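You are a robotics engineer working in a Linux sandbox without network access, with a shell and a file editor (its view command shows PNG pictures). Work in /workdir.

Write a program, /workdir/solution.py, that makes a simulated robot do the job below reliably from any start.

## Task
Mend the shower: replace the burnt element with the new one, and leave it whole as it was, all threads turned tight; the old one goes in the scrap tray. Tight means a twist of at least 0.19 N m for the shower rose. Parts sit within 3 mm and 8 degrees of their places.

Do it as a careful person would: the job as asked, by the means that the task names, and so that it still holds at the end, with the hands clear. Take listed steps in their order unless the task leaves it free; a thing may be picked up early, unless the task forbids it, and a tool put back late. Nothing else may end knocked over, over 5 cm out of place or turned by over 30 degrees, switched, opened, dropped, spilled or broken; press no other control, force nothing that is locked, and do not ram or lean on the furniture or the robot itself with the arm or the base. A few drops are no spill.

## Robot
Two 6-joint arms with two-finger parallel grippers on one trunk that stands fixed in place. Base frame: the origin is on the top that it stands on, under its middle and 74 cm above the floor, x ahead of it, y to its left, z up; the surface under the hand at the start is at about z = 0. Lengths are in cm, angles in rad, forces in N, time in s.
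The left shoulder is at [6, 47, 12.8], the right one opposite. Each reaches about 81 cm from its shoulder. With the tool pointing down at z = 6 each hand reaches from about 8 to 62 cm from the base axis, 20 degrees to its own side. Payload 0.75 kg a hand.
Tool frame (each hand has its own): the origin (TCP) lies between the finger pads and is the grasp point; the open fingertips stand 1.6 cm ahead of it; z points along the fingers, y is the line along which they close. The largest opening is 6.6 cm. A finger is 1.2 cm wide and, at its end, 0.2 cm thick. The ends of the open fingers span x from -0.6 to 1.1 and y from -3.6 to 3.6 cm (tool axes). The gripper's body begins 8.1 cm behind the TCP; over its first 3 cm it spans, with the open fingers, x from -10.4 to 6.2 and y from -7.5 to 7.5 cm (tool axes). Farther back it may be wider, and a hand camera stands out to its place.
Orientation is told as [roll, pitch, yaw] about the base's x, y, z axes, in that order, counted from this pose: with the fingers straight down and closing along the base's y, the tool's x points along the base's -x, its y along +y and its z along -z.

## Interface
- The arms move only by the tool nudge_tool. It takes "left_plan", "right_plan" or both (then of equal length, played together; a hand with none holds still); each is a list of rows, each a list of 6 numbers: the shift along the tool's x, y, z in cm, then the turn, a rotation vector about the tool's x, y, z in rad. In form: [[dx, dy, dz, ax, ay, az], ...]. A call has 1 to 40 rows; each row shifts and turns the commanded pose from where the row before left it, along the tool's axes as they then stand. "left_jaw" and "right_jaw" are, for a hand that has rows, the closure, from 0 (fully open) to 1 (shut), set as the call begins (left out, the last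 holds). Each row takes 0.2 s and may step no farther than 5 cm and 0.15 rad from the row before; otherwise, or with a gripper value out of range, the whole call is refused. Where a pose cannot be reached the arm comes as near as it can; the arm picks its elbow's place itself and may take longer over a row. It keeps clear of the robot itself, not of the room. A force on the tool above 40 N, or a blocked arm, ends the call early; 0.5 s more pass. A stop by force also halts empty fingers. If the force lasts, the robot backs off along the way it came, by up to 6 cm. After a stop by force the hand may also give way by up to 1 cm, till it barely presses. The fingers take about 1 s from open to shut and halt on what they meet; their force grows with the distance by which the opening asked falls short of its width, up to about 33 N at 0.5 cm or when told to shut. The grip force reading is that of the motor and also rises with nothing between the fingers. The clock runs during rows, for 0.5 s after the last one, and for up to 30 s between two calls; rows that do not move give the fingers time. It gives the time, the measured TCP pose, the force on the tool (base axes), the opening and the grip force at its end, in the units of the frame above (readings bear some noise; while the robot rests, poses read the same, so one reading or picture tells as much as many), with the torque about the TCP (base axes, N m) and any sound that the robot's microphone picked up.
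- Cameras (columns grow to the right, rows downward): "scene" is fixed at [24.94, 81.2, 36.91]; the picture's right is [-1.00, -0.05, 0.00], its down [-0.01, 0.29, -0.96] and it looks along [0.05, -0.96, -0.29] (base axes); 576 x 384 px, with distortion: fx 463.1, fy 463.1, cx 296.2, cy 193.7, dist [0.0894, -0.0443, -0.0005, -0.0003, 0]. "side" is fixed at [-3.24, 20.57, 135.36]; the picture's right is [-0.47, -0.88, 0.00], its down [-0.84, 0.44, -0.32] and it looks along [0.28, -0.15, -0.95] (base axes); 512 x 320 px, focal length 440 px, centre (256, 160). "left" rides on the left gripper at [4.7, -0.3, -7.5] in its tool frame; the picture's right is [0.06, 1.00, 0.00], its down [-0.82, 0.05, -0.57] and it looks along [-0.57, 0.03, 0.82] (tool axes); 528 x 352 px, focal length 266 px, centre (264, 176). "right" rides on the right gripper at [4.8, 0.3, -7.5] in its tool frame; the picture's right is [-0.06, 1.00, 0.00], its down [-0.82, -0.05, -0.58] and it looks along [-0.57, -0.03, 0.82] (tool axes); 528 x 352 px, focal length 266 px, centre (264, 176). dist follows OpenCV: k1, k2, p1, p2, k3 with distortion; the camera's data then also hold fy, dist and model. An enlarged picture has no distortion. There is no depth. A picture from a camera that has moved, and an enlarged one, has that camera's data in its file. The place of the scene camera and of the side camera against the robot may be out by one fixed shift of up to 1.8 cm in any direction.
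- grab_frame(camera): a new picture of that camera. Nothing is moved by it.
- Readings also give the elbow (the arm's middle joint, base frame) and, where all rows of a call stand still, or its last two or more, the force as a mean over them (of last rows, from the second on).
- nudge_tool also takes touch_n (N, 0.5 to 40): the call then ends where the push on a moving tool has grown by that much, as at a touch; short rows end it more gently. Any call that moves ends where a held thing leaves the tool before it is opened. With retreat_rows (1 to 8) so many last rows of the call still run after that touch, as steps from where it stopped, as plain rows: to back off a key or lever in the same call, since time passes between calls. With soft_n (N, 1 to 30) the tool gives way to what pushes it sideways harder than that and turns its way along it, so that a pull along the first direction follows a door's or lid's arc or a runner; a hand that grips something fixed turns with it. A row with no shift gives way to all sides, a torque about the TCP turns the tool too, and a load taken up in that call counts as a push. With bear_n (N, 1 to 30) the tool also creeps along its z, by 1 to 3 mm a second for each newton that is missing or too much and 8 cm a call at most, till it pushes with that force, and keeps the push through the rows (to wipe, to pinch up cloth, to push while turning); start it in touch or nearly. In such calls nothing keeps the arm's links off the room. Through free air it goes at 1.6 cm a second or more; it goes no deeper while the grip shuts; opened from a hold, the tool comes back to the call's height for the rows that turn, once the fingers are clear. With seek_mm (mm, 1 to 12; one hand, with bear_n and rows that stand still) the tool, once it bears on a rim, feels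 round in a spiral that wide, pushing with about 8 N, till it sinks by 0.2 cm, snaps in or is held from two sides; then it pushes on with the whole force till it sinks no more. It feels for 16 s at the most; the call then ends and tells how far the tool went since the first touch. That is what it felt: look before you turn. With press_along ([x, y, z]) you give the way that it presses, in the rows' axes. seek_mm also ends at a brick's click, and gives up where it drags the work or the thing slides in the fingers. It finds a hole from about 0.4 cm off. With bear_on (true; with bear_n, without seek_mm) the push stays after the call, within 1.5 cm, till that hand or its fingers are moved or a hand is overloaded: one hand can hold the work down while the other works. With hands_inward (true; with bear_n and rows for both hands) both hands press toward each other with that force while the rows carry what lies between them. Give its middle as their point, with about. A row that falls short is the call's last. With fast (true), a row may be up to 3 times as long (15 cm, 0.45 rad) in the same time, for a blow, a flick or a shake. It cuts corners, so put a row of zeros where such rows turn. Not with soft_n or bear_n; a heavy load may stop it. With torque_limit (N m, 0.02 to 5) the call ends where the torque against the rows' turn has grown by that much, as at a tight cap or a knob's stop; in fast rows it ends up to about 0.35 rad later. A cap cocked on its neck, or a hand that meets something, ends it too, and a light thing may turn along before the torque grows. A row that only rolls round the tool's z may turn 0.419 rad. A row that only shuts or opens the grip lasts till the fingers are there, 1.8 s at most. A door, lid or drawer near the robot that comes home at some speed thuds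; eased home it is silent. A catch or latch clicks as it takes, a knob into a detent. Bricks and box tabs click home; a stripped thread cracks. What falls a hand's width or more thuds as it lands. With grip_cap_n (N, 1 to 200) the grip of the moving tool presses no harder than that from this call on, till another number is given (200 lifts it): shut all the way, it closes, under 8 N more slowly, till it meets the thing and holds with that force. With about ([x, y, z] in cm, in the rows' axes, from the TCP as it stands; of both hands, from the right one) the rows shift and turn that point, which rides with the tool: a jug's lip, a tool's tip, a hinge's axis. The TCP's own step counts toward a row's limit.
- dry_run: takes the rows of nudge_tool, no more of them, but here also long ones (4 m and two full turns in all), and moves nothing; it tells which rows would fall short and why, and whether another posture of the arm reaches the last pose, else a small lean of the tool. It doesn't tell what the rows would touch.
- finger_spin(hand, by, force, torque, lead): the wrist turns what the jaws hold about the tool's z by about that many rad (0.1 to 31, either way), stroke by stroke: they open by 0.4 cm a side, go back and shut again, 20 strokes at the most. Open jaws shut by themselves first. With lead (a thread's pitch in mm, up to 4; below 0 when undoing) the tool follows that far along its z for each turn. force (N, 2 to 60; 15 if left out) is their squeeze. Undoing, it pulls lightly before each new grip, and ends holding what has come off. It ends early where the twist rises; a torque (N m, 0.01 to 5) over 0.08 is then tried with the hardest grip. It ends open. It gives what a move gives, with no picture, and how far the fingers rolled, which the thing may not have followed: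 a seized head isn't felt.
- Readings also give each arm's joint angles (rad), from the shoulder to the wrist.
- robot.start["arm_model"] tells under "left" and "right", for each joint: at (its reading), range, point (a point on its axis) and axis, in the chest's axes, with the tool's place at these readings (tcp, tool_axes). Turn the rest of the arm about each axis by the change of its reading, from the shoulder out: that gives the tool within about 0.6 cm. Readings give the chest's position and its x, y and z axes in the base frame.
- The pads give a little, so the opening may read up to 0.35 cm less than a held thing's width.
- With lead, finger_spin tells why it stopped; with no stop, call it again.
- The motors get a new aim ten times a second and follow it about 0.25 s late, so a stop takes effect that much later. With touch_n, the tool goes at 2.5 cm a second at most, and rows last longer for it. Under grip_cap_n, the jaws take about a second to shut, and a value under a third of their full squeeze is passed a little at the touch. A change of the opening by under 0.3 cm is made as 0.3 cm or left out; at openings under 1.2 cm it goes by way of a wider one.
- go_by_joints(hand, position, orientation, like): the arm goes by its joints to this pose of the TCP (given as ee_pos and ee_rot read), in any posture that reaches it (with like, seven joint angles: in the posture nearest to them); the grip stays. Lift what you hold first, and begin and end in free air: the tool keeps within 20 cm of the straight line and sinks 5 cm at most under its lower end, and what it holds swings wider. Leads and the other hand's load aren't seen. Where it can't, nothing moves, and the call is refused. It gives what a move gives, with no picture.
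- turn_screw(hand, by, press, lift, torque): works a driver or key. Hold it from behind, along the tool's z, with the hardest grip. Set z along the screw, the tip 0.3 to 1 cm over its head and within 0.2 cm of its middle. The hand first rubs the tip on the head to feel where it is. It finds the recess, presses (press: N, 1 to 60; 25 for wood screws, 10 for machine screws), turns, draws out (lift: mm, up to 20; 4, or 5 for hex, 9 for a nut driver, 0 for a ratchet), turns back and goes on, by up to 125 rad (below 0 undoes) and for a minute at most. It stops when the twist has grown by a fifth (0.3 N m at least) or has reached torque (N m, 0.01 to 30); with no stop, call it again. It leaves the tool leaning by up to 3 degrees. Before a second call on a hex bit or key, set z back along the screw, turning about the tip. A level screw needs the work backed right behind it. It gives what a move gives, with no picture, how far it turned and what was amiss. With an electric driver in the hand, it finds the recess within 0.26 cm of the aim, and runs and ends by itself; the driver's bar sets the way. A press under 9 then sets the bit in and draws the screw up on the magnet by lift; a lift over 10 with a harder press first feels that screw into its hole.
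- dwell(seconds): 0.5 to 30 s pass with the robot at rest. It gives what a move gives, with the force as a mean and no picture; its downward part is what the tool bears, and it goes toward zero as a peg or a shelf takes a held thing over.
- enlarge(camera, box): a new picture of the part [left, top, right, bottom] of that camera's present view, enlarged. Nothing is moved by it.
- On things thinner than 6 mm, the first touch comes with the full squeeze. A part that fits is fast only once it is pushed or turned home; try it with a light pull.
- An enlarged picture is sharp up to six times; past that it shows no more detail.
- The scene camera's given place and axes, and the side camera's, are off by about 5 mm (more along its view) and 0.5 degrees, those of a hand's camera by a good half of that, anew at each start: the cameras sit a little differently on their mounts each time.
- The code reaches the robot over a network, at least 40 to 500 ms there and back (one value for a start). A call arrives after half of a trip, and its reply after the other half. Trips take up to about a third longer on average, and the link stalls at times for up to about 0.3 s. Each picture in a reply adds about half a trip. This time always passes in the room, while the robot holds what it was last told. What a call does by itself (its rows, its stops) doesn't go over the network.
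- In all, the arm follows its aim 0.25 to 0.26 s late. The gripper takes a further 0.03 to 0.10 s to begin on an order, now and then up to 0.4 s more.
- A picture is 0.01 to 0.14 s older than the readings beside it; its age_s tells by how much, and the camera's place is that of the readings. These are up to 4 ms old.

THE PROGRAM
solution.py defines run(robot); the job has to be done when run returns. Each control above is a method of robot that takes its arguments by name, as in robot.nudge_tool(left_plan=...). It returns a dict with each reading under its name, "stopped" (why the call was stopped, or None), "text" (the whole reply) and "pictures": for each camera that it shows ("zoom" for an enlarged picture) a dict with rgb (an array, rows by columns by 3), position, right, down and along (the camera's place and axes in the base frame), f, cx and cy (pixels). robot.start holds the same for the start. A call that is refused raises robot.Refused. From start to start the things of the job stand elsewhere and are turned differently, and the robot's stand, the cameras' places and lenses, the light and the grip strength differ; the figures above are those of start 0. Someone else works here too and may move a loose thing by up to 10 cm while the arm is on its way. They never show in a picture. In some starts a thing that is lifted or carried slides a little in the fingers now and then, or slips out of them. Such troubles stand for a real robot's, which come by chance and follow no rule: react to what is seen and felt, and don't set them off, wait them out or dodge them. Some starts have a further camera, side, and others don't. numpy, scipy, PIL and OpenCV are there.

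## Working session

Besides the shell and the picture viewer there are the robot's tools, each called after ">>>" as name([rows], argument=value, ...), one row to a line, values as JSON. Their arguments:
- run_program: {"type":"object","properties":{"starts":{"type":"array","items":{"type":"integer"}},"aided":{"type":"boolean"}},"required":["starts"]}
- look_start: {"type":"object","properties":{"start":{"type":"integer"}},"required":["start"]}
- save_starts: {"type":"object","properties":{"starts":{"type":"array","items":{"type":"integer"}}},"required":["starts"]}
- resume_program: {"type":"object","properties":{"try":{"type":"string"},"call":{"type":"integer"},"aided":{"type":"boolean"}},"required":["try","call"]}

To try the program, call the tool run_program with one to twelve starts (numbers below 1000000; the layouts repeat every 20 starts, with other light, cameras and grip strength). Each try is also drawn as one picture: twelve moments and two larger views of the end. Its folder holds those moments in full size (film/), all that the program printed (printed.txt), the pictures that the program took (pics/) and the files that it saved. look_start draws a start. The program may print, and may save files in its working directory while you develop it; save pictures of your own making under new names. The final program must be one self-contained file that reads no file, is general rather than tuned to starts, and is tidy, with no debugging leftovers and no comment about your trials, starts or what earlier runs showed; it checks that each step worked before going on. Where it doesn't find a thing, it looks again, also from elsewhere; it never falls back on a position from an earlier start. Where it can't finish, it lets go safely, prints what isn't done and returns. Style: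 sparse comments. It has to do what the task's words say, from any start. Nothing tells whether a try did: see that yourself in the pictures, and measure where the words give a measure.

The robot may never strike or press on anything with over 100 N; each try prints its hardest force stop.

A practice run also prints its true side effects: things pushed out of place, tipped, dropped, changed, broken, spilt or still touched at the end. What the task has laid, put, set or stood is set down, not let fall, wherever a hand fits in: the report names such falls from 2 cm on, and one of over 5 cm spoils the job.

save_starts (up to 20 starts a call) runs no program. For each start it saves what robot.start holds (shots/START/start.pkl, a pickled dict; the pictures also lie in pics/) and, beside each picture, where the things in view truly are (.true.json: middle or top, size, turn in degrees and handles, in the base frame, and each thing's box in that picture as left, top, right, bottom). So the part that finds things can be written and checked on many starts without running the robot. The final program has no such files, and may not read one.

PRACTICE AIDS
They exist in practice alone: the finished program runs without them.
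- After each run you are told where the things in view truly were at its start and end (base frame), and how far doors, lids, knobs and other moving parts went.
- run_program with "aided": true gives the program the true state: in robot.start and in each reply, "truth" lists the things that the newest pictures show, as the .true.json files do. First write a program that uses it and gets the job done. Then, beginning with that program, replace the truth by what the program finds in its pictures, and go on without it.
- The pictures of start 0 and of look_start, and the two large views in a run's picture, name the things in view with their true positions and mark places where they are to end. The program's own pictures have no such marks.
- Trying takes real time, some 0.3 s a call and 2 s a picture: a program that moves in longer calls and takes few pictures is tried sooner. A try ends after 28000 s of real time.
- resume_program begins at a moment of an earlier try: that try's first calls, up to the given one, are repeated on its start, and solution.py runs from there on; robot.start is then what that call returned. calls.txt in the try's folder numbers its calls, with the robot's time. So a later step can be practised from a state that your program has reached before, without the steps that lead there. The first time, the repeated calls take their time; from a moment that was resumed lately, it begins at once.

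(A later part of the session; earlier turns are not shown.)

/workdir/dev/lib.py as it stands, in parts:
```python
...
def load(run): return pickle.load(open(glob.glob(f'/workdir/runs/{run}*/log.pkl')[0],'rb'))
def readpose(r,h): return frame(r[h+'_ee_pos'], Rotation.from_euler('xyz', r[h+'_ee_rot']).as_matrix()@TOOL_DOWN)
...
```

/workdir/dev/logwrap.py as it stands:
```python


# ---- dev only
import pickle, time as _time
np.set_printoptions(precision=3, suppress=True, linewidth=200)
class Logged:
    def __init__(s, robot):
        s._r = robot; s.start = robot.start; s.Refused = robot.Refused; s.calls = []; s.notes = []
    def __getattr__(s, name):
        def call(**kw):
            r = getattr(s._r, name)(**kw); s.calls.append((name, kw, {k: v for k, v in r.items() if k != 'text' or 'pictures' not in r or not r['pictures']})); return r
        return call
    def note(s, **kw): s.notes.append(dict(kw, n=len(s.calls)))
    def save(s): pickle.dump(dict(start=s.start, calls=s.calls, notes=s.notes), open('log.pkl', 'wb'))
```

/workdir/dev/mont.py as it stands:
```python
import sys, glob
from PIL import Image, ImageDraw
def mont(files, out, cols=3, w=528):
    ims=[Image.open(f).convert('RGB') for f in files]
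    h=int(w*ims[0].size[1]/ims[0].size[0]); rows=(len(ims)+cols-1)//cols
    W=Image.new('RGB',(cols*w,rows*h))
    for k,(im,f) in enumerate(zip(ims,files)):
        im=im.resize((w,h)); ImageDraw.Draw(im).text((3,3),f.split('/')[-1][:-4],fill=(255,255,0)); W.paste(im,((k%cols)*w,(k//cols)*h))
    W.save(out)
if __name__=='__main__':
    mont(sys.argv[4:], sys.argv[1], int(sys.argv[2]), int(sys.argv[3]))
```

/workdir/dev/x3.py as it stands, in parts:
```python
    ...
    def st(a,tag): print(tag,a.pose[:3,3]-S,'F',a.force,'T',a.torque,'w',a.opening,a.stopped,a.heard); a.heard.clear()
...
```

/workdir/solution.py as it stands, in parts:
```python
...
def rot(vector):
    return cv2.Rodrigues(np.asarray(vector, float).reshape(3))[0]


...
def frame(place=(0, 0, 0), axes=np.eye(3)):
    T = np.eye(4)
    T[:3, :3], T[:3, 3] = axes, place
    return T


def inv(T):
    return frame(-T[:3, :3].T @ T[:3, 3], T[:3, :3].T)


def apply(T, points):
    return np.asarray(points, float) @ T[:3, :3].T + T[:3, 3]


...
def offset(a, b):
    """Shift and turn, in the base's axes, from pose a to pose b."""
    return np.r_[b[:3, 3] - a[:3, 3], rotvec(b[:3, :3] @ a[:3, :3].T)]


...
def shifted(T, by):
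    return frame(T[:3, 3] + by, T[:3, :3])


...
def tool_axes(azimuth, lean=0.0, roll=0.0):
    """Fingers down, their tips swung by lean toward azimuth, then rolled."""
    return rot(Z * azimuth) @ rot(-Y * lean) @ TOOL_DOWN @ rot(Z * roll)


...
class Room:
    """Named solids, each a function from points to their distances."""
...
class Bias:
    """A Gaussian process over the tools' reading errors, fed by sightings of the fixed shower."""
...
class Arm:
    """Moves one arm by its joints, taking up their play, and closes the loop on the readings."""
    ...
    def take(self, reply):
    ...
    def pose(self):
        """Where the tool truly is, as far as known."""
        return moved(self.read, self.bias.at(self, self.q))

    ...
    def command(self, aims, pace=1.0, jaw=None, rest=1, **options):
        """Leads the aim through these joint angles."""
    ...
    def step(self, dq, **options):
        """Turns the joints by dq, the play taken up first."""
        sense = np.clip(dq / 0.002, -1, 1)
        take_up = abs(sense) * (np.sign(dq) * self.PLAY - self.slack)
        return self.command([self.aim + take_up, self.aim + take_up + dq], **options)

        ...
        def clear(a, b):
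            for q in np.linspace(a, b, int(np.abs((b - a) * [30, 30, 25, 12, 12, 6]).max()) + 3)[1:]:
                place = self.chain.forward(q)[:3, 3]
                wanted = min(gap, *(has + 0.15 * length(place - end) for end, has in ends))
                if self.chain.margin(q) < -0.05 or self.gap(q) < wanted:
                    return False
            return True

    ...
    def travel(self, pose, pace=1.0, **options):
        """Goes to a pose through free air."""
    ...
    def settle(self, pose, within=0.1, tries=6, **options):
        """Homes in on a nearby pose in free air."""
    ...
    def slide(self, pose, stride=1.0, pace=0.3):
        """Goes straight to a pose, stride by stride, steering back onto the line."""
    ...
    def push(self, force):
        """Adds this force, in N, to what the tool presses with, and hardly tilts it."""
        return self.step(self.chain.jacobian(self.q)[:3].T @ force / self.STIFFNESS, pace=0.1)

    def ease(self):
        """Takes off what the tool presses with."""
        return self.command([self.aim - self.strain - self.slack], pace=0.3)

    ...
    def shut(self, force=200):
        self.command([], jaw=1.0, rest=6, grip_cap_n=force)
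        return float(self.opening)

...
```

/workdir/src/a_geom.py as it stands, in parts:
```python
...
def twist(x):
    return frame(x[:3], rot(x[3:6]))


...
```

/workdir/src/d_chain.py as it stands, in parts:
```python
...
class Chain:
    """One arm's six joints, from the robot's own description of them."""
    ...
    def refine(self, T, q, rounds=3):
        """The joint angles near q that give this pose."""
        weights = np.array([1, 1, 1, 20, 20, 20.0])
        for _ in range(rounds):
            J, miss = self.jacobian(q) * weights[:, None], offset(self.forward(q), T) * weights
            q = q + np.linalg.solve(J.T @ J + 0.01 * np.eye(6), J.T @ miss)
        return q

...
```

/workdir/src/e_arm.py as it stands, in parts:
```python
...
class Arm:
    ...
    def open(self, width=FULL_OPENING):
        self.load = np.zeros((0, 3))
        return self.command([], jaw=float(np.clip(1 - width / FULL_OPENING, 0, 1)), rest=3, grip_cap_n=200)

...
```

View /workdir/runs/018_start0/film.png

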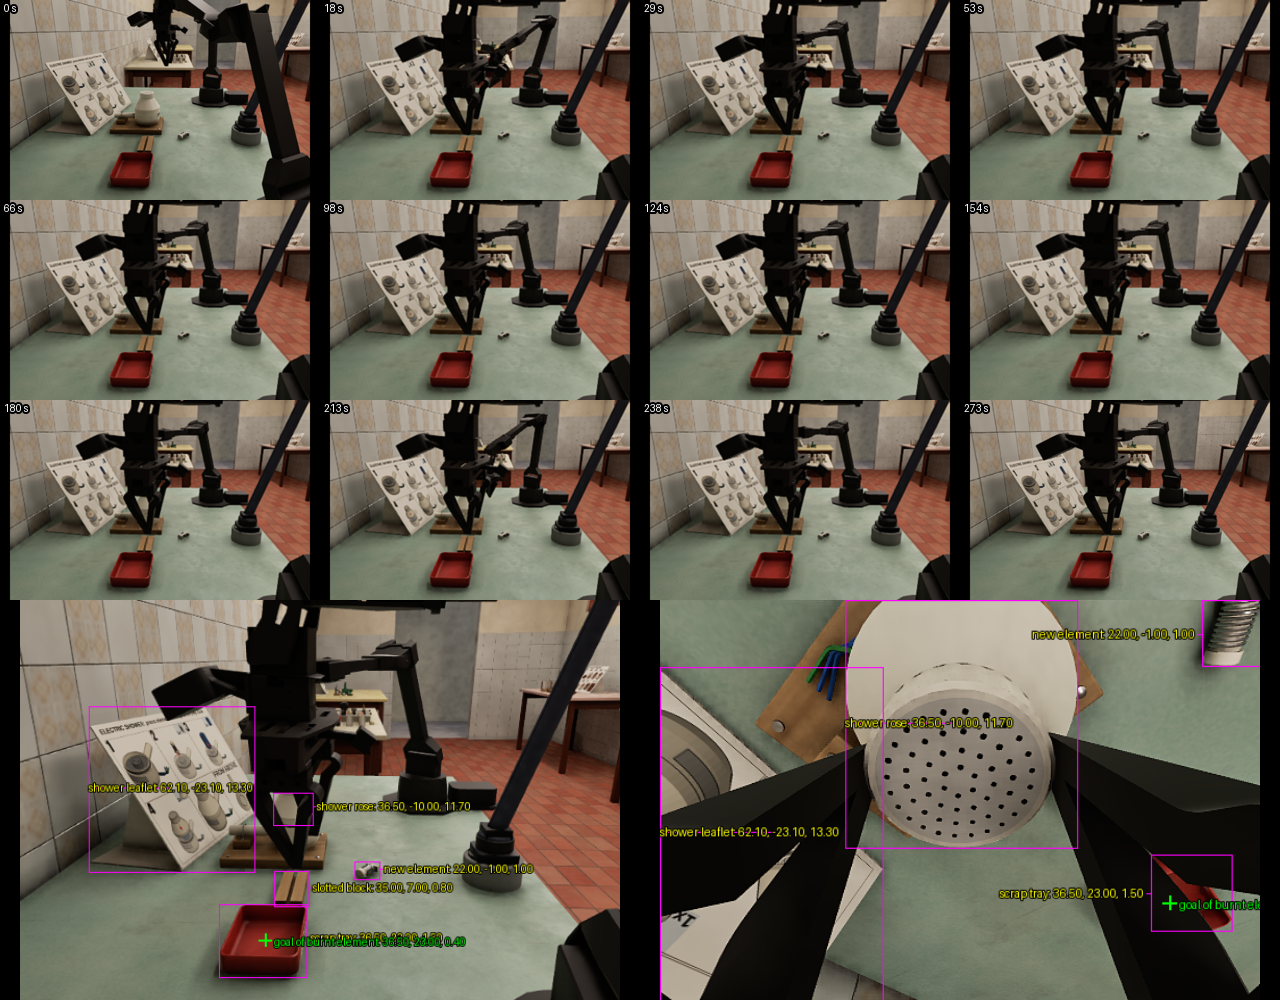

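```bash
cd /workdir && cat > dev/tr.py <<'E'
exec(open('/workdir/dev/lib.py').read())
def trace(run,a,b,h='right'):
    L=load(run); st=L['start']; c=Chain(st['arm_model'][h],np.array(st['chest position'])); C=readpose(st,h); 
    for i,(name,kw,r) in enumerate(L['calls']):
        if name!='nudge_tool' or h+'_plan' not in kw: continue
        for row in kw[h+'_plan']: C=C@twist(np.array(row))
        T=readpose(r,h); q=np.array(r[h+'_joint angles'])[c.used]
        if a<=i<=b: print(i,len(kw[h+'_plan']),kw.get(h+'_jaw'),T[:3,3],'lag',np.round((c.refine(C,q)-c.refine(T,q))*1000).astype(int),'q6 %.2f'%q[5],np.round(r[h+'_contact_force']),r[h+'_ft_torque'][2],r[h+'_grip_width'],r.get('heard') or '',(r['stopped'] or '')[:300])
        if r['stopped']: C=T
if __name__=='__main__': trace(sys.argv[1],int(sys.argv[2]),int(sys.argv[3]),*sys.argv[4:])
E
python dev/tr.py 018 38 100
```

```text
38 3 None [36.95 -9.78 14.61] lag [ -3 -11  13   3  -9  -1] q6 2.70 [5. 7. 5.] -0.08 6.59  
39 3 None [37.03 -9.86 14.55] lag [ 0 -9 13  2 -6  2] q6 2.70 [6. 6. 5.] 0.02 6.59  
40 3 None [36.82 -9.82 14.36] lag [ -1 -10  11   5  -4  -1] q6 2.70 [7. 8. 5.] -0.01 6.59  
41 3 None [36.88 -9.85 14.41] lag [ -4 -11  -1   1  -2  -3] q6 2.70 [ -8. -10.  -6.] -0.03 6.59  
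42 3 None [ 37.14 -10.    14.5 ] lag [  0 -10  -2   4   1   1] q6 2.69 [-8. -9. -6.] 0.01 6.59  
43 3 None [36.82 -9.86 14.5 ] lag [  2 -10   4   3  -3   4] q6 2.70 [1. 3. 1.] -0.02 6.59  
44 6 1.0 [36.91 -9.89 14.51] lag [  2 -11   6   8  -4   3] q6 2.70 [-2. -4.  0.] 0.04 5.38  
45 40 None [36.86 -9.89 14.67] lag [ 2 -9  9  7 -8 -7] q6 -2.69 [-2. -5.  0.] -0.08 5.38  
46 6 None [36.86 -9.87 14.68] lag [  0 -35  -9  -3  -6  -5] q6 -2.70 [ -2.  -4. -12.] -0.07 5.38  
47 3 None [36.86 -9.88 14.69] lag [-1 -9  5  5 -3  2] q6 -2.70 [-5. -8. -5.] 0.09 5.38  
48 3 0.0 [36.81 -9.85 14.7 ] lag [-3 -9  5  6 -4  0] q6 -2.70 [-1. -2. -1.] 0.01 6.58  
49 40 None [36.82 -9.9  14.66] lag [-1 -9  4  3 -4  8] q6 2.70 [1. 2. 2.] 0.01 6.58  
50 3 None [36.9  -9.93 14.65] lag [ -4  -9   7   6 -10   0] q6 2.70 [-3. -4. -1.] -0.03 6.58  
51 6 1.0 [36.89 -9.83 14.62] lag [-3 -8  5  1 -5  2] q6 2.70 [0. 2. 2.] -0.01 5.31  
52 40 None [36.91 -9.84 14.79] lag [ -4  -6   6   5  -5 -10] q6 -2.69 [-8. -9.  1.] -0.05 5.31  
53 6 None [36.9  -9.83 14.79] lag [ -4 -35  -8  -7  -6  -5] q6 -2.69 [-1.  2. -5.] -0.1 5.31  
54 3 None [36.9  -9.83 14.79] lag [-1 -8  4  4 -1  4] q6 -2.69 [-1. -1.  0.] 0.07 5.31  
55 3 0.0 [36.9  -9.85 14.81] lag [-1 -9  5  5 -3 -2] q6 -2.69 [-5. -5. -3.] 0.08 6.59  
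56 40 None [36.84 -9.81 14.76] lag [ -1 -10   5   2  -4  -2] q6 2.71 [ 0. -0. -1.] 0.07 6.59  
57 3 None [36.9  -9.96 14.76] lag [-4 -9 -4  4 -1 -3] q6 2.71 [-3. -3. -2.] 0.01 6.59  
58 3 None [36.87 -9.78 14.91] lag [ -5  -9   0   6 -10  -4] q6 2.71 [-6. -7. -2.] -0.08 6.59  
59 3 None [37.03 -9.84 14.83] lag [-3 -8 10 -2 -5 -4] q6 2.70 [7. 9. 6.] -0.09 6.59  
60 3 None [36.96 -9.96 14.75] lag [ 1 -7  6  1  0  0] q6 2.70 [-1. -2. -2.] -0.02 6.59  
61 3 None [36.92 -9.9  14.87] lag [ 1 -8  0  8 -5 -1] q6 2.71 [-5. -7. -4.] 0.08 6.59  
62 6 1.0 [36.88 -9.86 14.87] lag [ 0 -8  1  5 -5  0] q6 2.71 [-3. -4.  1.] 0.0 5.36  
63 40 None [36.9  -9.77 14.98] lag [-1 -9  6  6 -7 -3] q6 -2.70 [-1. -1.  0.] -0.03 5.36  
64 6 None [37.12 -9.71 15.39] lag [ -1 -32  -1   0  -8  -2] q6 -2.70 [ 1.  1. -7.] 0.01 5.35  
65 3 None [37.14 -9.69 15.44] lag [ -2 -10   7   2  -6  -1] q6 -2.70 [-1. -1. -2.] -0.01 5.35  
66 3 0.0 [37.13 -9.7  15.44] lag [ -2 -10   6   2  -5  -1] q6 -2.70 [-1. -1. -2.] 0.0 6.59  
67 40 None [37.11 -9.64 15.48] lag [-4 -8  4  4 -2 -6] q6 2.71 [-0. -2. -1.] 0.07 6.59  
68 3 None [36.91 -9.85 15.01] lag [-5  8  7  5  4 -7] q6 2.70 [1. 3. 4.] -0.01 6.59  
69 6 1.0 [36.88 -9.91 14.98] lag [-4  8  7  4  1 -6] q6 2.70 [-4. -4.  1.] 0.03 5.4  
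70 40 None [36.85 -9.91 14.98] lag [-4  8  7  2  0 -8] q6 -2.70 [-8. -8. -1.] -0.04 5.4  
71 8 None [37.04 -9.83 15.51] lag [ -5 -32   5   1  -9  -7] q6 -2.70 [-3. -4. -9.] 0.03 5.4  
72 2 None [37.05 -9.86 15.55] lag [-1 -9  3  2 -4 -2] q6 -2.70 [-6. -8. -5.] 0.01 5.4  
73 3 0.0 [37.06 -9.85 15.6 ] lag [-1 -9  6  2 -6 -2] q6 -2.70 [-7. -8. -5.] 0.05 6.59  
74 40 None [37.13 -9.75 15.63] lag [-3 -9  7  4 -2  3] q6 2.70 [4. 5. 4.] 0.0 6.59  
75 3 None [37.02 -9.78 15.34] lag [-4 -9 15  7 -7 -5] q6 2.70 [2. 5. 4.] -0.02 6.59  
76 3 None [36.88 -9.93 15.12] lag [ -2  -9  14   3 -10   0] q6 2.69 [4. 5. 4.] 0.01 6.59  
77 3 None [37.05 -9.93 15.11] lag [  1 -10  10   3  -9   2] q6 2.69 [-0. -1.  1.] 0.04 6.59  
78 3 None [36.79 -9.79 15.15] lag [ -1 -10   2   3  -4   2] q6 2.69 [-5. -7. -6.] 0.01 6.59  
79 3 None [36.93 -9.85 15.26] lag [ -6 -10   7   2 -11  -2] q6 2.70 [-3. -2. -1.] 0.0 6.59  
80 3 None [36.94 -9.85 15.14] lag [-6 -9 14  6 -9 -7] q6 2.70 [5. 8. 4.] 0.02 6.59  
81 6 1.0 [36.86 -9.89 15.01] lag [-6 -9  9  4 -7 -5] q6 2.70 [10. 14. 10.] -0.03 5.33  
82 40 None [33.4  -9.94 15.  ] lag [ -44    4  -14  -44  -88 2702] q6 0.88 [-6. -5. -1.] 0.0 0.0  stopped in row 16 (right hand): the force on the tool passed its limit at 67 N (the readings are from after the stop); the commanded pose is now the measured one
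83 8 None [33.9  -9.93 16.11] lag [  3 -23  -8   8  10  -6] q6 0.88 [-1. -0. -8.] 0.0 0.0  
84 3 None [ 35.14 -10.04  16.92] lag [ 6  5 -5  2  4 -6] q6 0.87 [-8. -9. -4.] -0.01 0.0  
85 3 None [35.63 -9.75 17.23] lag [ 6 11 -7  2  8 -6] q6 0.86 [-12. -15.  -6.] -0.06 0.0  
86 3 None [36.54 -9.97 17.3 ] lag [  5  17 -14   4  15 -10] q6 0.86 [-13. -15.  -6.] -0.05 0.0  
87 3 None [37.29 -9.91 17.36] lag [  6  13  -9   0  13 -11] q6 0.85 [-13. -16.  -7.] 0.01 0.0  
88 8 None [37.44 -9.94 17.38] lag [ 8 12 -7  2 15 -7] q6 -0.00 [ -9. -10.  -4.] -0.05 0.0  
90 3 None [37.33 -9.88 17.95] lag [  9 -17  -4   2  10  -1] q6 -0.00 [ 9. 12.  2.] -0.04 0.0  
91 3 None [37.4  -9.9  18.99] lag [ 12 -20  -3   0  10  -4] q6 0.01 [12. 14.  3.] 0.05 0.0  
92 3 None [37.06 -9.74 20.  ] lag [  8 -17  -6   8  13  -7] q6 0.01 [15. 18.  6.] 0.01 0.0  
93 3 None [37.1  -9.65 20.78] lag [  5 -22 -15   6  12  -6] q6 0.01 [ 1.  3. -5.] -0.03 0.0  
94 3 None [37.11 -9.72 21.89] lag [ 10 -15 -15   5  21  -3] q6 0.02 [14. 18.  7.] 0.0 0.0  
96 14 None [ 28.59 -28.47   9.  ] lag [ -5  18 -12   0  27 -17] q6 0.03 [-0. -1.  5.] 0.01 0.0  
97 3 None [ 28.89 -28.61   8.17] lag [  1  12  -1  -1  23 -13] q6 0.02 [0. 2. 6.] -0.1 0.0  
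98 3 None [ 28.73 -28.86   7.28] lag [  5   9   3  -2  15 -12] q6 0.02 [2. 1. 6.] -0.08 0.0  
99 3 None [ 28.8  -28.94   6.43] lag [  4  10   3  -1  21 -12] q6 0.01 [2. 1. 7.] -0.1 0.0  
100 3 0.0 [ 28.75 -28.99   6.36] lag [  4   8   3  -1  20 -12] q6 0.01 [ 0. -0.  3.] -0.03 6.57  
```

```bash
cd /workdir && sed -n 1,12p runs/018_start0/calls.txt | cut -c1-150; cat > dev/tr2.py <<'E'
exec(open('/workdir/dev/lib.py').read())
def trace(run,a,b,h='right'):
    L=load(run); st=L['start']; c=Chain(st['arm_model'][h],np.array(st['chest position'])); C=readpose(st,h); qp=None
    m=lambda v: ' '.join('%4d'%round(x*1000) for x in v)
    for i,(name,kw,r) in enumerate(L['calls']):
        if name!='nudge_tool' or h+'_plan' not in kw: continue
        T=readpose(r,h); q=c.refine(T,np.array(r[h+'_joint angles'])[c.used]); U=[c.refine(C,q)]
        for row in kw[h+'_plan']: C=C@twist(np.array(row)); U.append(c.refine(C,q))
        if a<=i<=b and len(U)==4: print(i,'take',m(U[1]-U[0]),'| want',m(U[2]-U[1]),'| got',m(q-qp),'| lag',m(U[-1]-q))
        qp=q
        if r['stopped']: C=T
if __name__=='__main__': trace(sys.argv[1],int(sys.argv[2]),int(sys.argv[3]),*sys.argv[4:])
E
python dev/tr2.py 018 20 81; python dev/tr2.py 017 0 40
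```

```text
1 3.0 s nudge_tool
2 3.2 s enlarge
3 3.5 s enlarge
4 5.6 s nudge_tool
5 5.7 s grab_frame
6 7.8 s nudge_tool
7 8.0 s grab_frame
8 11.0 s nudge_tool
9 11.2 s grab_frame
10 13.3 s nudge_tool
11 13.4 s grab_frame
12 15.5 s nudge_tool
20 take    0    0    0    0    0    1 | want    0   -2   31    1  -33    0 | got    0   -1   34    6  -36    3 | lag   -3  -22    7    1   -3   -6
21 take    0    0    0   -2    0    0 | want    0   -6   32   -5  -34   -4 | got    0    0   32  -10  -33   -2 | lag   -2  -27    7    4   -4   -8
22 take    0    0    0    3    0    0 | want    0   -6   28    6  -32   -4 | got   -1   -2   24    8  -30   -6 | lag   -1  -31   12    6   -6   -6
23 take    2    0    0   -5    0    0 | want    1   -3    5   -1   -2    0 | got    1   -2    9   -1   -7   -6 | lag    0  -32    7    1   -1   -1
24 take   -1    0   -9    0    3    0 | want    0   -1   -5    0    6    5 | got    0    0   -5   -3    7    0 | lag   -1  -33   -2    3    0    4
25 take   -1    0    0    4   -5    0 | want   -1   -1    0    3   -2    6 | got    0   -1    0    5   -5    4 | lag   -2  -33   -3    5   -1    6
26 take    0    0    5   -6    3    0 | want    0    0    1   -2    3    2 | got    0   -6    3   -2    0    9 | lag   -2  -27    1   -1    4   -1
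27 take    0   24   -3    0    0    0 | want    0    5   -2    0    2   -7 | got   -1    0   -1   -3    4   -1 | lag   -2    3   -3    2    2   -8
28 take    1    0    0    5   -6    0 | want    1    6   -1    3   -2   -6 | got    1    6   -4    3    1   -9 | lag    0    3   -1    7   -7   -5
31 take   -2    0    0   -2    8   -5 | want   -2    0    4   -5    9   -2 | got   -2    0    2   -5   13   -3 | lag   -3   -1    8    1   -3   -1
35 take    3   13    5    5    1    0 | want    3   13    5    5    1    0 | got    0    0    0    0    0    0 | lag    0   -9   -1    4   -2    1
36 take    0    0    0    0    0    0 | want    0    0    0    0    0    0 | got    1    0    0    0    0    1 | lag   -1   -9    0    4   -2    0
38 take   -2    0    0    2   -1   -3 | want   -4    0    6    4   -5   -4 | got   -5    0    0    8   -3   -5 | lag   -3  -11   13    3   -9   -1
39 take    2    0    0   -3    0    3 | want    1    0    5   -4   -2    1 | got    0   -2    5   -6   -5    1 | lag    0   -9   13    2   -6    2
40 take    1    0    0    4    1    0 | want    1    0    3    1    0    0 | got    3    1    5    2    0    3 | lag   -1  -10   11    5   -4   -1
41 take   -2    0  -12   -2    3   -2 | want   -2    0   -4   -1    2   -3 | got   -2    1   -3    2    3   -2 | lag   -4  -11   -1    1   -2   -3
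42 take    0    0    0   -1    0    0 | want    0    0   -2   -2    1    0 | got   -4   -1   -1   -6   -1   -4 | lag    0  -10   -2    4    1    1
43 take    3    0    5    4    0    2 | want    3    0    1    4    1    4 | got    3    0    0    9    5    3 | lag    2  -10    4    3   -3    4
47 take    0   13    7    4    2    2 | want    0   13    7    4    2    2 | got    0    0    0   -1    0   -2 | lag   -1   -9    5    5   -3    2
48 take    0    0    0    0    0    0 | want    0    0    0    0    0    0 | got    2    0    0   -1    1    2 | lag   -3   -9    5    6   -4    0
50 take   -3    0    2    2   -2   -4 | want   -2    0    1    1   -6   -1 | got   -2    0    0    1   -2    2 | lag   -4   -9    7    6  -10    0
54 take    2   13    7    6    2    5 | want    2   13    7    6    2    5 | got    0   -1    2    0   -2    1 | lag   -1   -8    4    4   -1    4
55 take    0    0    0    0    0    0 | want    0    0    0    0    0    0 | got    0    0   -1   -2    2    7 | lag   -1   -9    5    5   -3   -2
57 take   -1    0   -5   -2    3    0 | want   -1    0   -1   -3    1   -1 | got    0   -1    2   -7    1    0 | lag   -4   -9   -4    4   -1   -3
58 take    0    0    0    4   -5    0 | want   -1    0   -2    4   -2   -1 | got    0    0   -6    6    1    0 | lag   -5   -9    0    6  -10   -4
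59 take    0    0   10   -5    0    0 | want   -2    0    4   -2   -2   -1 | got   -4   -1    4    1   -7   -1 | lag   -3   -8   10   -2   -5   -4
60 take    4    0    0    0    3    0 | want    2    0    1   -2    4    0 | got    2   -1    5   -5    1   -4 | lag    1   -7    6    1    0    0
61 take    0    0  -10    6    0    2 | want    1    0   -2    2    0    4 | got    1    1   -6    1    6    7 | lag    1   -8    0    8   -5   -1
65 take    0   12    2    1    2    0 | want    0   12    2    1    2    0 | got    0    1   -3    0    2    0 | lag   -2  -10    7    2   -6   -1
66 take    0    0    0    0    0    0 | want    0    0    0    0    0    0 | got    0   -1    1    0    0    0 | lag   -2  -10    6    2   -5   -1
68 take   -1   14    6    3    3    0 | want   -4    4    9    9    4   -5 | got   -4    2   12   11    1   -4 | lag   -5    8    7    5    4   -7
73 take    0    0    0    0    0    0 | want    0    0    0    0    0    0 | got    0    0   -2    0    2    0 | lag   -1   -9    6    2   -6   -2
75 take   -1    0    3    2   -6   -3 | want   -1    0   15    6   -6   -1 | got   -1   -1   10    5   -7    5 | lag   -4   -9   15    7   -7   -5
76 take    0    0    0    0    0    0 | want    0    0    6    1   -1   -6 | got   -2    0    7    5    2  -11 | lag   -2   -9   14    3  -10    0
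77 take    2    0   -5   -4    0    1 | want    1    0   -1   -4   -3    5 | got    1    1   -1   -8   -4    3 | lag    1  -10   10    3   -9    2
78 take    0    0   -8    4    7    0 | want    1    0   -2    4    3    1 | got    3    0   -2    9    5    2 | lag   -1  -10    2    3   -4    2
79 take   -4    0    2   -3   -5    0 | want   -2    0    0   -5   -2    0 | got    0   -1   -2   -8    1    4 | lag   -6  -10    7    2  -11   -2
80 take    0    0    8    5    0   -1 | want   -2    0    3    3   -3   -4 | got   -2    0    5    4   -6   -1 | lag   -6   -9   14    6   -9   -7
8 take   -1    0    0    0    0    0 | want   -5   -9    4    9   -5   -6 | got   -8  -10    9   14   -8  -17 | lag   -1  -23    6    1   -6    3
9 take    4    0   -9   -4    2    0 | want    2    0   -3   -4    1   11 | got    5   -5    2   -7   -5   12 | lag    0  -18   -8    0    1    1
12 take    0   26    2    0    0    0 | want   -2    4    3    0   -4   -6 | got   -7   -1   14    9  -12  -18 | lag   -1   14   -2   -4   -1    4
13 take    1    0   -2    0    0    0 | want    5    6  -12   -9    9   11 | got    3    7   -9  -10   10   15 | lag    2   13   -8   -2   -2    0
14 take    0    0    0    3    0   -2 | want    1    0   -5    1    2   -3 | got    3    4   -5   -1    1    0 | lag    1    9   -8    3   -1   -5
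15 take   -3  -25   14    1   -8    0 | want   -1   -5    2    2   -2   -3 | got    0   -4    6    2   -8    0 | lag   -4  -17    3    4   -3   -9
16 take    0    0  -10    0    2    0 | want   -2   -1   -4    0    6   -4 | got   -1   -3   -1    0    2   -2 | lag   -5  -14  -10    4    3  -10
19 take   -2  -25    0    1    0    0 | want   -3   -4   -3    7    2    5 | got   -2    0   -1    5    0    8 | lag   -4  -18  -15    5    7    2
20 take    0    0    0    0    0   -3 | want   -1   -5    0    1    1   -3 | got   -1    0  -11    1   10    0 | lag   -4  -23   -4    5   -2   -5
21 take    0    0    3    0    0    0 | want    0   -5   11    0   -9   -2 | got    0   -5    7   -1   -6    0 | lag   -4  -22    3    6   -4   -7
22 take    0    0    0    0    0    0 | want    0    0    5    1   -4   -2 | got    0   -2    8    1   -5   -1 | lag   -4  -20    0    6   -3   -8
25 take    0   21   -9    0    0    0 | want   -6    8   -2    3   -3  -10 | got  -10    7    0    4   -5  -18 | lag   -7   10  -10   10   -4  -10
26 take    2    0   -1   -4    5    0 | want    5    2   -2   -1    4    8 | got    1    2   -2   -2    3    2 | lag   -2   11  -12    7    2   -4
27 take    0    0    0    1    0    0 | want    3    0    0    1    1    6 | got    1    1   -2   10    1    0 | lag    0    9  -10   -1    3    2
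30 take    0  -24    7    0    0    0 | want    7   -6    6   -5    2    9 | got    4   -1    1    0    5    9 | lag    3  -21    5    0    1    1
31 take    0    0    0    0   -5    0 | want    3   -5    6   -6   -3    0 | got    2   -1    1   -2    0   -2 | lag    3  -25   11   -4   -8    3
32 take    0    0    0    0    0    0 | want    1   -4    5   -4   -3    2 | got    4   -1    5   -8   -3    3 | lag    0  -29   11    1   -8    1
33 take   -3    0    0    3    0   -4 | want   -3   -3    0    5    0   -2 | got    1   -6    7    0   -5   -1 | lag   -6  -26    3    9   -4   -3
34 take    0    0   -6    0    0    0 | want   -3    0   -3    4    0   -1 | got   -1   -4   -3    4   -2    0 | lag   -8  -22   -4    9   -2   -4
35 take    0   24    0    0    2    0 | want   -2    6   -5    1    6   -1 | got   -5    6  -13    5   14   -3 | lag   -5    1    5    5   -8   -3
38 take    2    9   -4    0    3    0 | want    4   21   -9    3    5   -9 | got    8   12   -4   -6    1    7 | lag   -6   13  -11   21    4  -28
39 take   -2    0    0    0    0    0 | want   -4    9   -6    9    3  -17 | got   -4    7   -4    9    4  -23 | lag   -8   15  -13   21    4  -21
```

```bash
cd /workdir && cat >> dev/logwrap.py <<'E'
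def resumed(robot, run, n):
    import glob
    L = pickle.load(open(glob.glob(f'/workdir/runs/{run}*/log.pkl')[0], 'rb')); robot.start = L['start']; robot.calls = L['calls'][:n]
    bias, room = Bias(), Room(); arms = []
    for h in ('left', 'right'):
        a = Arm(robot, h, bias, room); C = a.read
        for name, kw, r in L['calls'][:n]:
            if h + '_ee_pos' in r and name != 'grab_frame' and name != 'enlarge':
                a.take(r)
                for row in kw.get(h + '_plan', []): C = C @ twist(np.array(row))
                if r['stopped'] and h + '_plan' in kw: C = a.read
        a.aim = a.chain.refine(C, a.q); a.heard.clear(); arms.append(a)
    return arms
def st(a,tag): print(tag,a.pose[:3,3],'tilt',a.pose[:2,2],'q6 %.2f'%a.q[5],'lag',np.round(1000*(a.aim-a.q)).astype(int),'F',np.round(a.force).astype(int),'Tz',a.torque[2],'w',a.opening,(a.stopped or '')[:90],a.heard or ''); a.heard.clear()
def run(robot):
    robot=Logged(robot)
    try: explore(robot)
    finally: robot.save()
E
cat > dev/x4.py <<'E'
def explore(robot):
    L,R=resumed(robot,'018',82); ROLL=np.eye(6)[5]
    L.travel(frame((12,20,20),tool_axes(-1.2)))
    for k in range(14):
        R.command([R.aim-ROLL*.25],rest=0); st(R,k)
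        if k in(3,6,7,8,9,10,13): robot.enlarge(camera='scene',box=[200,150,330,260])
        if R.stopped: break
E
cat src/*.py dev/logwrap.py dev/x4.py > solution.py
```

```text
(no output)
```

>>> resume_program(try="018_start0", call=82, aided=true)

```text
start 0: the program ran to its end; ended at 209 s after 22 calls; force stops 0; side effects: shower rose is still touched; picture: runs/019_start0/film.png
truly, at the start (base frame, cm): new element middle [22.0, -1.0, 1.0], turned 143.0 degrees; shower rose middle [36.5, -10.0, 11.1], turned -90.0 degrees; shower scrap top [36.5, 23.0, 0.4], turned -90.0 degrees; slotted block middle [35.0, 7.0, 0.8], turned -90.0 degrees; scrap tray middle [36.5, 23.0, 1.5], turned -90.0 degrees; shower leaflet middle [62.1, -23.1, 13.3], turned -100.0 degrees
truly, at the end (base frame, cm): new element middle [22.0, -1.0, 1.0], turned 143.0 degrees; shower rose middle [36.5, -9.9, 11.8], turned -167.0 degrees; shower scrap top [36.5, 23.0, 0.4], turned -90.0 degrees; slotted block middle [35.0, 7.0, 0.8], turned -90.0 degrees; shower leaflet middle [62.1, -23.1, 13.3], turned -100.0 degrees; scrap tray middle [36.5, 23.0, 1.5], turned -90.0 degrees
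0 [36.89 -9.92 14.99] tilt [ 0.056 -0.046] q6 2.51 lag [ -3  -7   5   0  -3 -71] F [-1  1  1] Tz -1.06 w 5.33  
1 [36.74 -9.38 15.01] tilt [ 0.061 -0.029] q6 2.26 lag [ -9  -7   7  -7  11 -68] F [-6 -2 -2] Tz -0.96 w 5.31  
2 [36.65 -9.53 15.03] tilt [ 0.056 -0.036] q6 1.96 lag [ -9  -7   8  -8   2 -13] F [-3  0  1] Tz 0.0 w 5.31  
3 [36.56 -9.59 15.05] tilt [ 0.054 -0.039] q6 1.70 lag [-10  -6   6  -7  -1 -10] F [ 5 10  5] Tz -0.06 w 5.31  
4 [36.52 -9.64 15.05] tilt [ 0.051 -0.043] q6 1.45 lag [-10  -8   9  -7  -8 -12] F [-4 -2  0] Tz -0.08 w 5.31  
5 [36.5  -9.71 15.05] tilt [ 0.05  -0.045] q6 1.20 lag [-10  -7   7  -6 -10 -12] F [0 6 6] Tz -0.14 w 5.31  
6 [36.49 -9.81 15.05] tilt [ 0.05  -0.049] q6 0.96 lag [-10  -6   7  -4 -13 -20] F [0 4 7] Tz -0.14 w 5.29  
7 [36.49 -9.89 15.08] tilt [ 0.048 -0.054] q6 0.71 lag [ -9  -7   9  -2 -20 -14] F [-8 -5  2] Tz -0.08 w 5.29  
8 [ 36.53 -10.01  15.09] tilt [ 0.049 -0.056] q6 0.46 lag [ -8  -6   7   0 -21 -19] F [ 3  7 10] Tz -0.17 w 5.29  
9 [ 36.61 -10.11  15.11] tilt [ 0.049 -0.054] q6 0.21 lag [ -5  -3   4  -1 -18 -15] F [ 4  8 13] Tz -0.2 w 5.29  
10 [ 36.74 -10.17  15.11] tilt [ 0.05  -0.055] q6 -0.05 lag [ -2  -5   6   0 -18 -12] F [0 0 6] Tz -0.13 w 5.29  
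11 [ 36.8  -10.22  15.1 ] tilt [ 0.052 -0.053] q6 -0.30 lag [ -1  -2   2   2 -14 -12] F [0 2 6] Tz -0.12 w 5.29  
12 [ 36.9  -10.24  15.1 ] tilt [ 0.054 -0.051] q6 -0.55 lag [  1  -2   1   2 -11  -5] F [-5 -6  0] Tz -0.1 w 5.29  
13 [ 36.97 -10.24  15.09] tilt [ 0.056 -0.05 ] q6 -0.80 lag [ 1 -2  0  3 -7 -4] F [-1 -1  0] Tz -0.04 w 5.29
```

```bash
cd /workdir && cat > dev/x4.py <<'E'
def explore(robot):
    L,R=resumed(robot,'018',64); ROLL=np.eye(6)[5]; P=R.pose; st(R,'start')
    L.travel(frame((12,20,20),tool_axes(-1.2)))
    pic=lambda: robot.enlarge(camera='scene',box=[210,165,320,245])
    pic(); R.slide(shifted(P,Z*2.5)); st(R,'up'); pic()
    R.settle(shifted(P,Z*1.2),.1); st(R,'over'); R.slide(shifted(P,Z*0),.4); st(R,'down'); R.push(-Z*2); st(R,'push'); pic()
    for s in range(5):
        for k in range(6):
            R.command([R.aim+ROLL*.9],rest=0,pace=.7,torque_limit=.3); st(R,(s,k))
            if R.stopped: break
        pic()
        if R.stopped: break
        here=R.pose; R.ease(); R.open(); R.step(ROLL*(-2.7-R.q[5])); R.settle(frame(here[:3,3],R.pose[:3,:3]),.12); R.shut(); st(R,'regrip')
    for k in range(14):
        R.command([R.aim+ROLL*.02],rest=2); st(R,('tight',k))
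    pic()
E
cat src/*.py dev/logwrap.py dev/x4.py > solution.py
```

```text
(no output)
```

>>> resume_program(try="018_start0", call=64, aided=true)

```text
start 0: the program ran to its end; ended at 269 s after 66 calls; force stops 0; side effects: shower rose is still touched; picture: runs/020_start0/film.png
truly, at the start (base frame, cm): new element middle [22.0, -1.0, 1.0], turned 143.0 degrees; shower rose middle [36.5, -10.0, 11.1], turned -90.0 degrees; shower scrap top [36.5, 23.0, 0.4], turned -90.0 degrees; slotted block middle [35.0, 7.0, 0.8], turned -90.0 degrees; scrap tray middle [36.5, 23.0, 1.5], turned -90.0 degrees; shower leaflet middle [62.1, -23.1, 13.3], turned -100.0 degrees
truly, at the end (base frame, cm): new element middle [22.0, -1.0, 1.0], turned 143.0 degrees; shower rose middle [36.5, -10.0, 11.1], turned 65.0 degrees; shower scrap top [36.5, 23.0, 0.4], turned -90.0 degrees; slotted block middle [35.0, 7.0, 0.8], turned -90.0 degrees; shower leaflet middle [62.1, -23.1, 13.3], turned -100.0 degrees; scrap tray middle [36.5, 23.0, 1.5], turned -90.0 degrees
4.53] tilt [ 0.044 -0.052] q6 1.79 lag [  1 -13   4  -3  -8   8] F [-6 -8  0] Tz 0.01 w 5.36  
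(2, 5) [36.9  -9.76 14.53] tilt [ 0.047 -0.049] q6 2.68 lag [  1 -12   3  -1  -4  12] F [ 0 -1  1] Tz 0.07 w 5.36  
regrip [36.93 -9.84 14.52] tilt [ 0.045 -0.05 ] q6 -2.70 lag [ 2 -8  1  2 -4 -4] F [5 7 3] Tz 0.01 w 5.39  
(3, 0) [36.94 -9.87 14.51] tilt [ 0.042 -0.05 ] q6 -1.81 lag [ 3 -9  2  0 -7 10] F [ -8 -13  -1] Tz 0.12 w 5.39  
(3, 1) [36.91 -9.89 14.48] tilt [ 0.043 -0.052] q6 -0.91 lag [ 2 -9  2  2 -8  4] F [ -9 -14   0] Tz 0.09 w 5.4  
(3, 2) [36.88 -9.88 14.45] tilt [ 0.042 -0.053] q6 -0.03 lag [  2 -10   2   1  -9  27] F [-4 -8  1] Tz 0.41 w 5.4  
(3, 3) [36.94 -9.84 14.47] tilt [ 0.047 -0.052] q6 0.21 lag [0 0 0 0 0 0] F [-3 -2  0] Tz -0.39 w 5.33 stopped in row 5 (right hand): the torque grew by the amount asked; the commanded pose is  
('tight', 0) [36.94 -9.84 14.47] tilt [ 0.047 -0.052] q6 0.21 lag [ 0  0  0  0  0 20] F [3 3 3] Tz -0.12 w 5.33  
('tight', 1) [36.94 -9.84 14.47] tilt [ 0.047 -0.052] q6 0.21 lag [ 0  0  0  0  0 40] F [-1 -3  0] Tz 0.12 w 5.33  
('tight', 2) [36.94 -9.84 14.47] tilt [ 0.046 -0.052] q6 0.21 lag [ 0  0  0  0 -1 55] F [-4 -8  0] Tz 0.53 w 5.33  
('tight', 3) [36.94 -9.84 14.47] tilt [ 0.046 -0.052] q6 0.21 lag [ 0  0  0  0 -1 75] F [4 5 4] Tz 0.64 w 5.33  
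('tight', 4) [36.94 -9.84 14.47] tilt [ 0.046 -0.052] q6 0.21 lag [ 0  0  0  0 -1 95] F [-3 -6  0] Tz 1.1 w 5.33  
('tight', 5) [36.93 -9.85 14.48] tilt [ 0.047 -0.052] q6 0.23 lag [ 0  1 -1  0  0 96] F [ -7 -11   1] Tz 1.03 w 5.35  
('tight', 6) [36.92 -9.85 14.47] tilt [ 0.046 -0.054] q6 0.25 lag [ 0 -1  2  1 -3 96] F [3 1 3] Tz 1.08 w 5.36  
('tight', 7) [36.86 -9.87 14.47] tilt [ 0.044 -0.055] q6 0.28 lag [-1  0  0  0 -4 94] F [ 0 -2  1] Tz 1.05 w 5.38  
('tight', 8) [36.81 -9.9  14.48] tilt [ 0.044 -0.059] q6 0.30 lag [-2 -1  1  2 -8 90] F [-2 -4  2] Tz 1.04 w 5.38  
('tight', 9) [36.8  -9.93 14.49] tilt [ 0.046 -0.059] q6 0.31 lag [-3  1 -2  4 -6 99] F [4 3 7] Tz 1.11 w 5.38  
('tight', 10) [36.73 -9.96 14.51] tilt [ 0.044 -0.061] q6 0.34 lag [-3  2 -3  3 -8 91] F [-3 -5  3] Tz 1.06 w 5.38  
('tight', 11) [36.7  -9.98 14.51] tilt [ 0.042 -0.062] q6 0.35 lag [ -3   2  -2   2 -10  97] F [3 2 8] Tz 1.14 w 5.38  
('tight', 12) [ 36.63 -10.01  14.47] tilt [ 0.038 -0.062] q6 0.39 lag [ -3   2  -4  -1 -12  80] F [-2 -2  5] Tz 0.83 w 5.35  
('tight', 13) [ 36.58 -10.02  14.47] tilt [ 0.037 -0.063] q6 0.41 lag [ -3   3  -5  -1 -13  81] F [-10 -12   0] Tz 0.81 w 5.33
```

```bash
cd /workdir && cut -c1-170 runs/020_start0/printed.txt | head -32; python dev/mont.py pics/m.png 4 400 $(ls runs/020_start0/pics/*zoom.png | tail -8)
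```

```text
start [36.9  -9.77 14.98] tilt [ 0.061 -0.049] q6 -2.70 lag [-1 -9  6  6 -7 -3] F [-1 -1  0] Tz -0.03 w 5.36  
up [36.92 -9.7  17.26] tilt [ 0.06  -0.051] q6 -2.71 lag [  2 -29  -3  -2   1  -2] F [ 0 -1 -9] Tz 0.0 w 5.36  
over [36.85 -9.81 16.12] tilt [ 0.063 -0.05 ] q6 -2.70 lag [ -2 -26  -6   4  -2  -1] F [ 4  6 -4] Tz 0.03 w 5.36  
down [36.91 -9.86 14.99] tilt [ 0.058 -0.049] q6 -2.70 lag [-1  8  8  3 -9 -2] F [4 4 9] Tz 0.03 w 5.36  
push [36.91 -9.87 14.99] tilt [ 0.058 -0.047] q6 -2.70 lag [ 0 12 11  7 -7 -1] F [ 7 10 16] Tz -0.08 w 5.36  
(0, 0) [36.91 -9.89 14.95] tilt [ 0.057 -0.048] q6 -1.81 lag [ 0 12 11  8 -8  9] F [ 2  2 12] Tz 0.09 w 5.35  
(0, 1) [36.88 -9.91 14.91] tilt [ 0.056 -0.049] q6 -0.91 lag [ 0 11 10  7 -9  5] F [ 0 -2  9] Tz 0.09 w 5.35  
(0, 2) [36.85 -9.9  14.88] tilt [ 0.055 -0.048] q6 -0.01 lag [ 0 12  8  5 -8 10] F [-4 -4  8] Tz 0.09 w 5.35  
(0, 3) [36.83 -9.88 14.86] tilt [ 0.054 -0.048] q6 0.89 lag [ 0 11  8  3 -8  8] F [-1 -2  7] Tz 0.09 w 5.35  
(0, 4) [36.85 -9.85 14.84] tilt [ 0.053 -0.047] q6 1.79 lag [ 0 10  9  2 -7  8] F [ 0 -1  8] Tz 0.04 w 5.35  
(0, 5) [36.92 -9.81 14.79] tilt [ 0.055 -0.048] q6 2.69 lag [ 0  8 12  5 -6  9] F [-6 -7  3] Tz 0.12 w 5.35  
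regrip [36.98 -9.79 14.89] tilt [ 0.055 -0.051] q6 -2.70 lag [  0 -12  12   4 -11  -5] F [-12 -15  -4] Tz 0.07 w 5.31  
(1, 0) [36.99 -9.89 14.87] tilt [ 0.055 -0.047] q6 -1.81 lag [ 2 -7  3  3 -5 10] F [-4 -4  0] Tz 0.15 w 5.31  
(1, 1) [36.91 -9.95 14.82] tilt [ 0.055 -0.053] q6 -0.91 lag [ 0 -8  2  6 -9  6] F [-11 -14  -3] Tz 0.15 w 5.31  
(1, 2) [36.85 -9.95 14.8 ] tilt [ 0.051 -0.051] q6 -0.01 lag [ 1 -7  1  2 -9  8] F [-10 -14   0] Tz 0.11 w 5.31  
(1, 3) [36.81 -9.89 14.75] tilt [ 0.048 -0.05 ] q6 0.89 lag [ 1 -8  2 -3 -9  8] F [-6 -7  0] Tz 0.11 w 5.31  
(1, 4) [36.83 -9.81 14.75] tilt [ 0.049 -0.048] q6 1.79 lag [  1 -10   3  -3  -7   8] F [-3 -5  0] Tz 0.05 w 5.31  
(1, 5) [36.89 -9.76 14.72] tilt [ 0.052 -0.049] q6 2.69 lag [  0 -11   5   0  -5   8] F [3 4 1] Tz 0.07 w 5.31  
regrip [36.97 -9.8  14.67] tilt [ 0.054 -0.049] q6 -2.70 lag [ 1 -9  1  5 -1 -2] F [ -8 -10  -2] Tz -0.01 w 5.38  
(2, 0) [36.99 -9.88 14.65] tilt [ 0.05  -0.049] q6 -1.81 lag [ 3 -9  1  2 -3 10] F [-2 -4  0] Tz 0.15 w 5.38  
(2, 1) [36.93 -9.94 14.61] tilt [ 0.05  -0.053] q6 -0.92 lag [ 2 -9 -1  4 -6 11] F [-1 -2  0] Tz 0.16 w 5.38  
(2, 2) [36.85 -9.94 14.59] tilt [ 0.043 -0.056] q6 -0.02 lag [  2 -12   4   0 -15  13] F [-14 -18  -6] Tz 0.08 w 5.38  
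(2, 3) [36.82 -9.87 14.57] tilt [ 0.041 -0.053] q6 0.88 lag [  2 -12   4  -4 -12  14] F [0 2 1] Tz 0.07 w 5.36  
(2, 4) [36.84 -9.78 14.53] tilt [ 0.044 -0.052] q6 1.79 lag [  1 -13   4  -3  -8   8] F [-6 -8  0] Tz 0.01 w 5.36  
(2, 5) [36.9  -9.76 14.53] tilt [ 0.047 -0.049] q6 2.68 lag [  1 -12   3  -1  -4  12] F [ 0 -1  1] Tz 0.07 w 5.36  
regrip [36.93 -9.84 14.52] tilt [ 0.045 -0.05 ] q6 -2.70 lag [ 2 -8  1  2 -4 -4] F [5 7 3] Tz 0.01 w 5.39  
(3, 0) [36.94 -9.87 14.51] tilt [ 0.042 -0.05 ] q6 -1.81 lag [ 3 -9  2  0 -7 10] F [ -8 -13  -1] Tz 0.12 w 5.39  
(3, 1) [36.91 -9.89 14.48] tilt [ 0.043 -0.052] q6 -0.91 lag [ 2 -9  2  2 -8  4] F [ -9 -14   0] Tz 0.09 w 5.4  
(3, 2) [36.88 -9.88 14.45] tilt [ 0.042 -0.053] q6 -0.03 lag [  2 -10   2   1  -9  27] F [-4 -8  1] Tz 0.41 w 5.4  
(3, 3) [36.94 -9.84 14.47] tilt [ 0.047 -0.052] q6 0.21 lag [0 0 0 0 0 0] F [-3 -2  0] Tz -0.39 w 5.33 stopped in row 5 (right hand): the torque grew by the amount asked;
('tight', 0) [36.94 -9.84 14.47] tilt [ 0.047 -0.052] q6 0.21 lag [ 0  0  0  0  0 20] F [3 3 3] Tz -0.12 w 5.33  
('tight', 1) [36.94 -9.84 14.47] tilt [ 0.047 -0.052] q6 0.21 lag [ 0  0  0  0  0 40] F [-1 -3  0] Tz 0.12 w 5.33  
```

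View /workdir/pics/m.png

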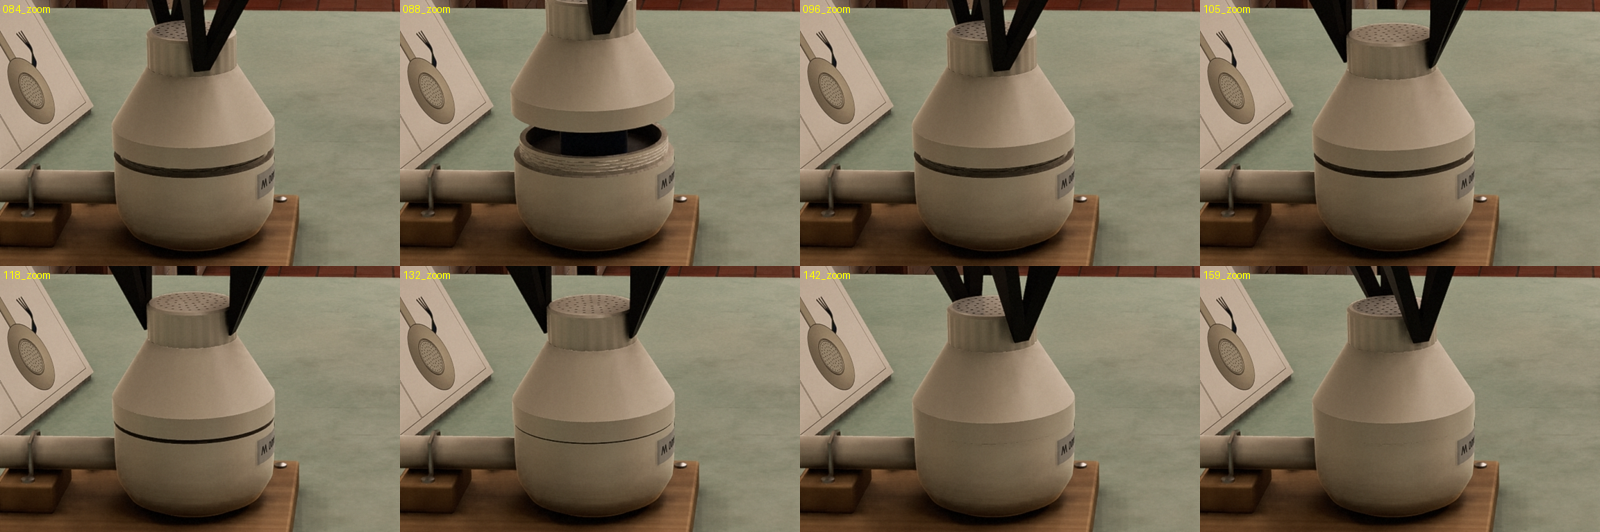

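```bash
cd /workdir && cat > dev/x4.py <<'E'
def explore(robot):
    L,R=resumed(robot,'018',64); ROLL=np.eye(6)[5]; P=R.pose; st(R,'start')
    L.travel(frame((12,20,20),tool_axes(-1.2)))
    pic=lambda: robot.enlarge(camera='scene',box=[210,165,320,245])
    def s(tag):
        e=offset(P,R.pose); rim=apply(R.pose,apply(inv(P),P[:3,3]-Z*6.9))-(P[:3,3]-Z*6.9)
        print(tag,'z %.2f'%e[2],'rim',rim[:2].round(2) if abs(R.q[5]+2.7)<.1 else e[:2].round(2),'q6 %.2f'%R.q[5],'F',np.round(R.force).astype(int),'Tz',R.torque[2],'w',R.opening,(R.stopped or '')[25:70],R.heard or ''); R.heard.clear()
    for d,t in [((0,.2),0),((.3,0),0),((0,-.45),0),((0,0),.04),((0,0),.08)]:
        C=frame(P[:3,3]-Z*6.9); Q=shifted(C@frame(axes=rot(X*t))@inv(C)@P,np.r_[d,0])
        R.slide(shifted(P,Z*1.6)); R.settle(shifted(Q,Z*1.2),.08); s(f'== {d} {t} over'); R.slide(shifted(Q,Z*.55),.4); R.push(-Z*2); s('p1'); R.push(-Z*2); s('p2'); R.push(-Z*2); s('p3'); pic()
        for k in range(3):
            R.command([R.aim+ROLL*.9],rest=0,pace=.7,torque_limit=.3); s(('fwd',k))
            if R.stopped: break
        R.ease(); R.step(ROLL*(-2.95-R.q[5])); s('back'); R.push(Z*6); s('pull'); R.step(ROLL*(-2.7-R.q[5]))
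E
cat src/*.py dev/logwrap.py dev/x4.py > solution.py
```

```text
(no output)
```

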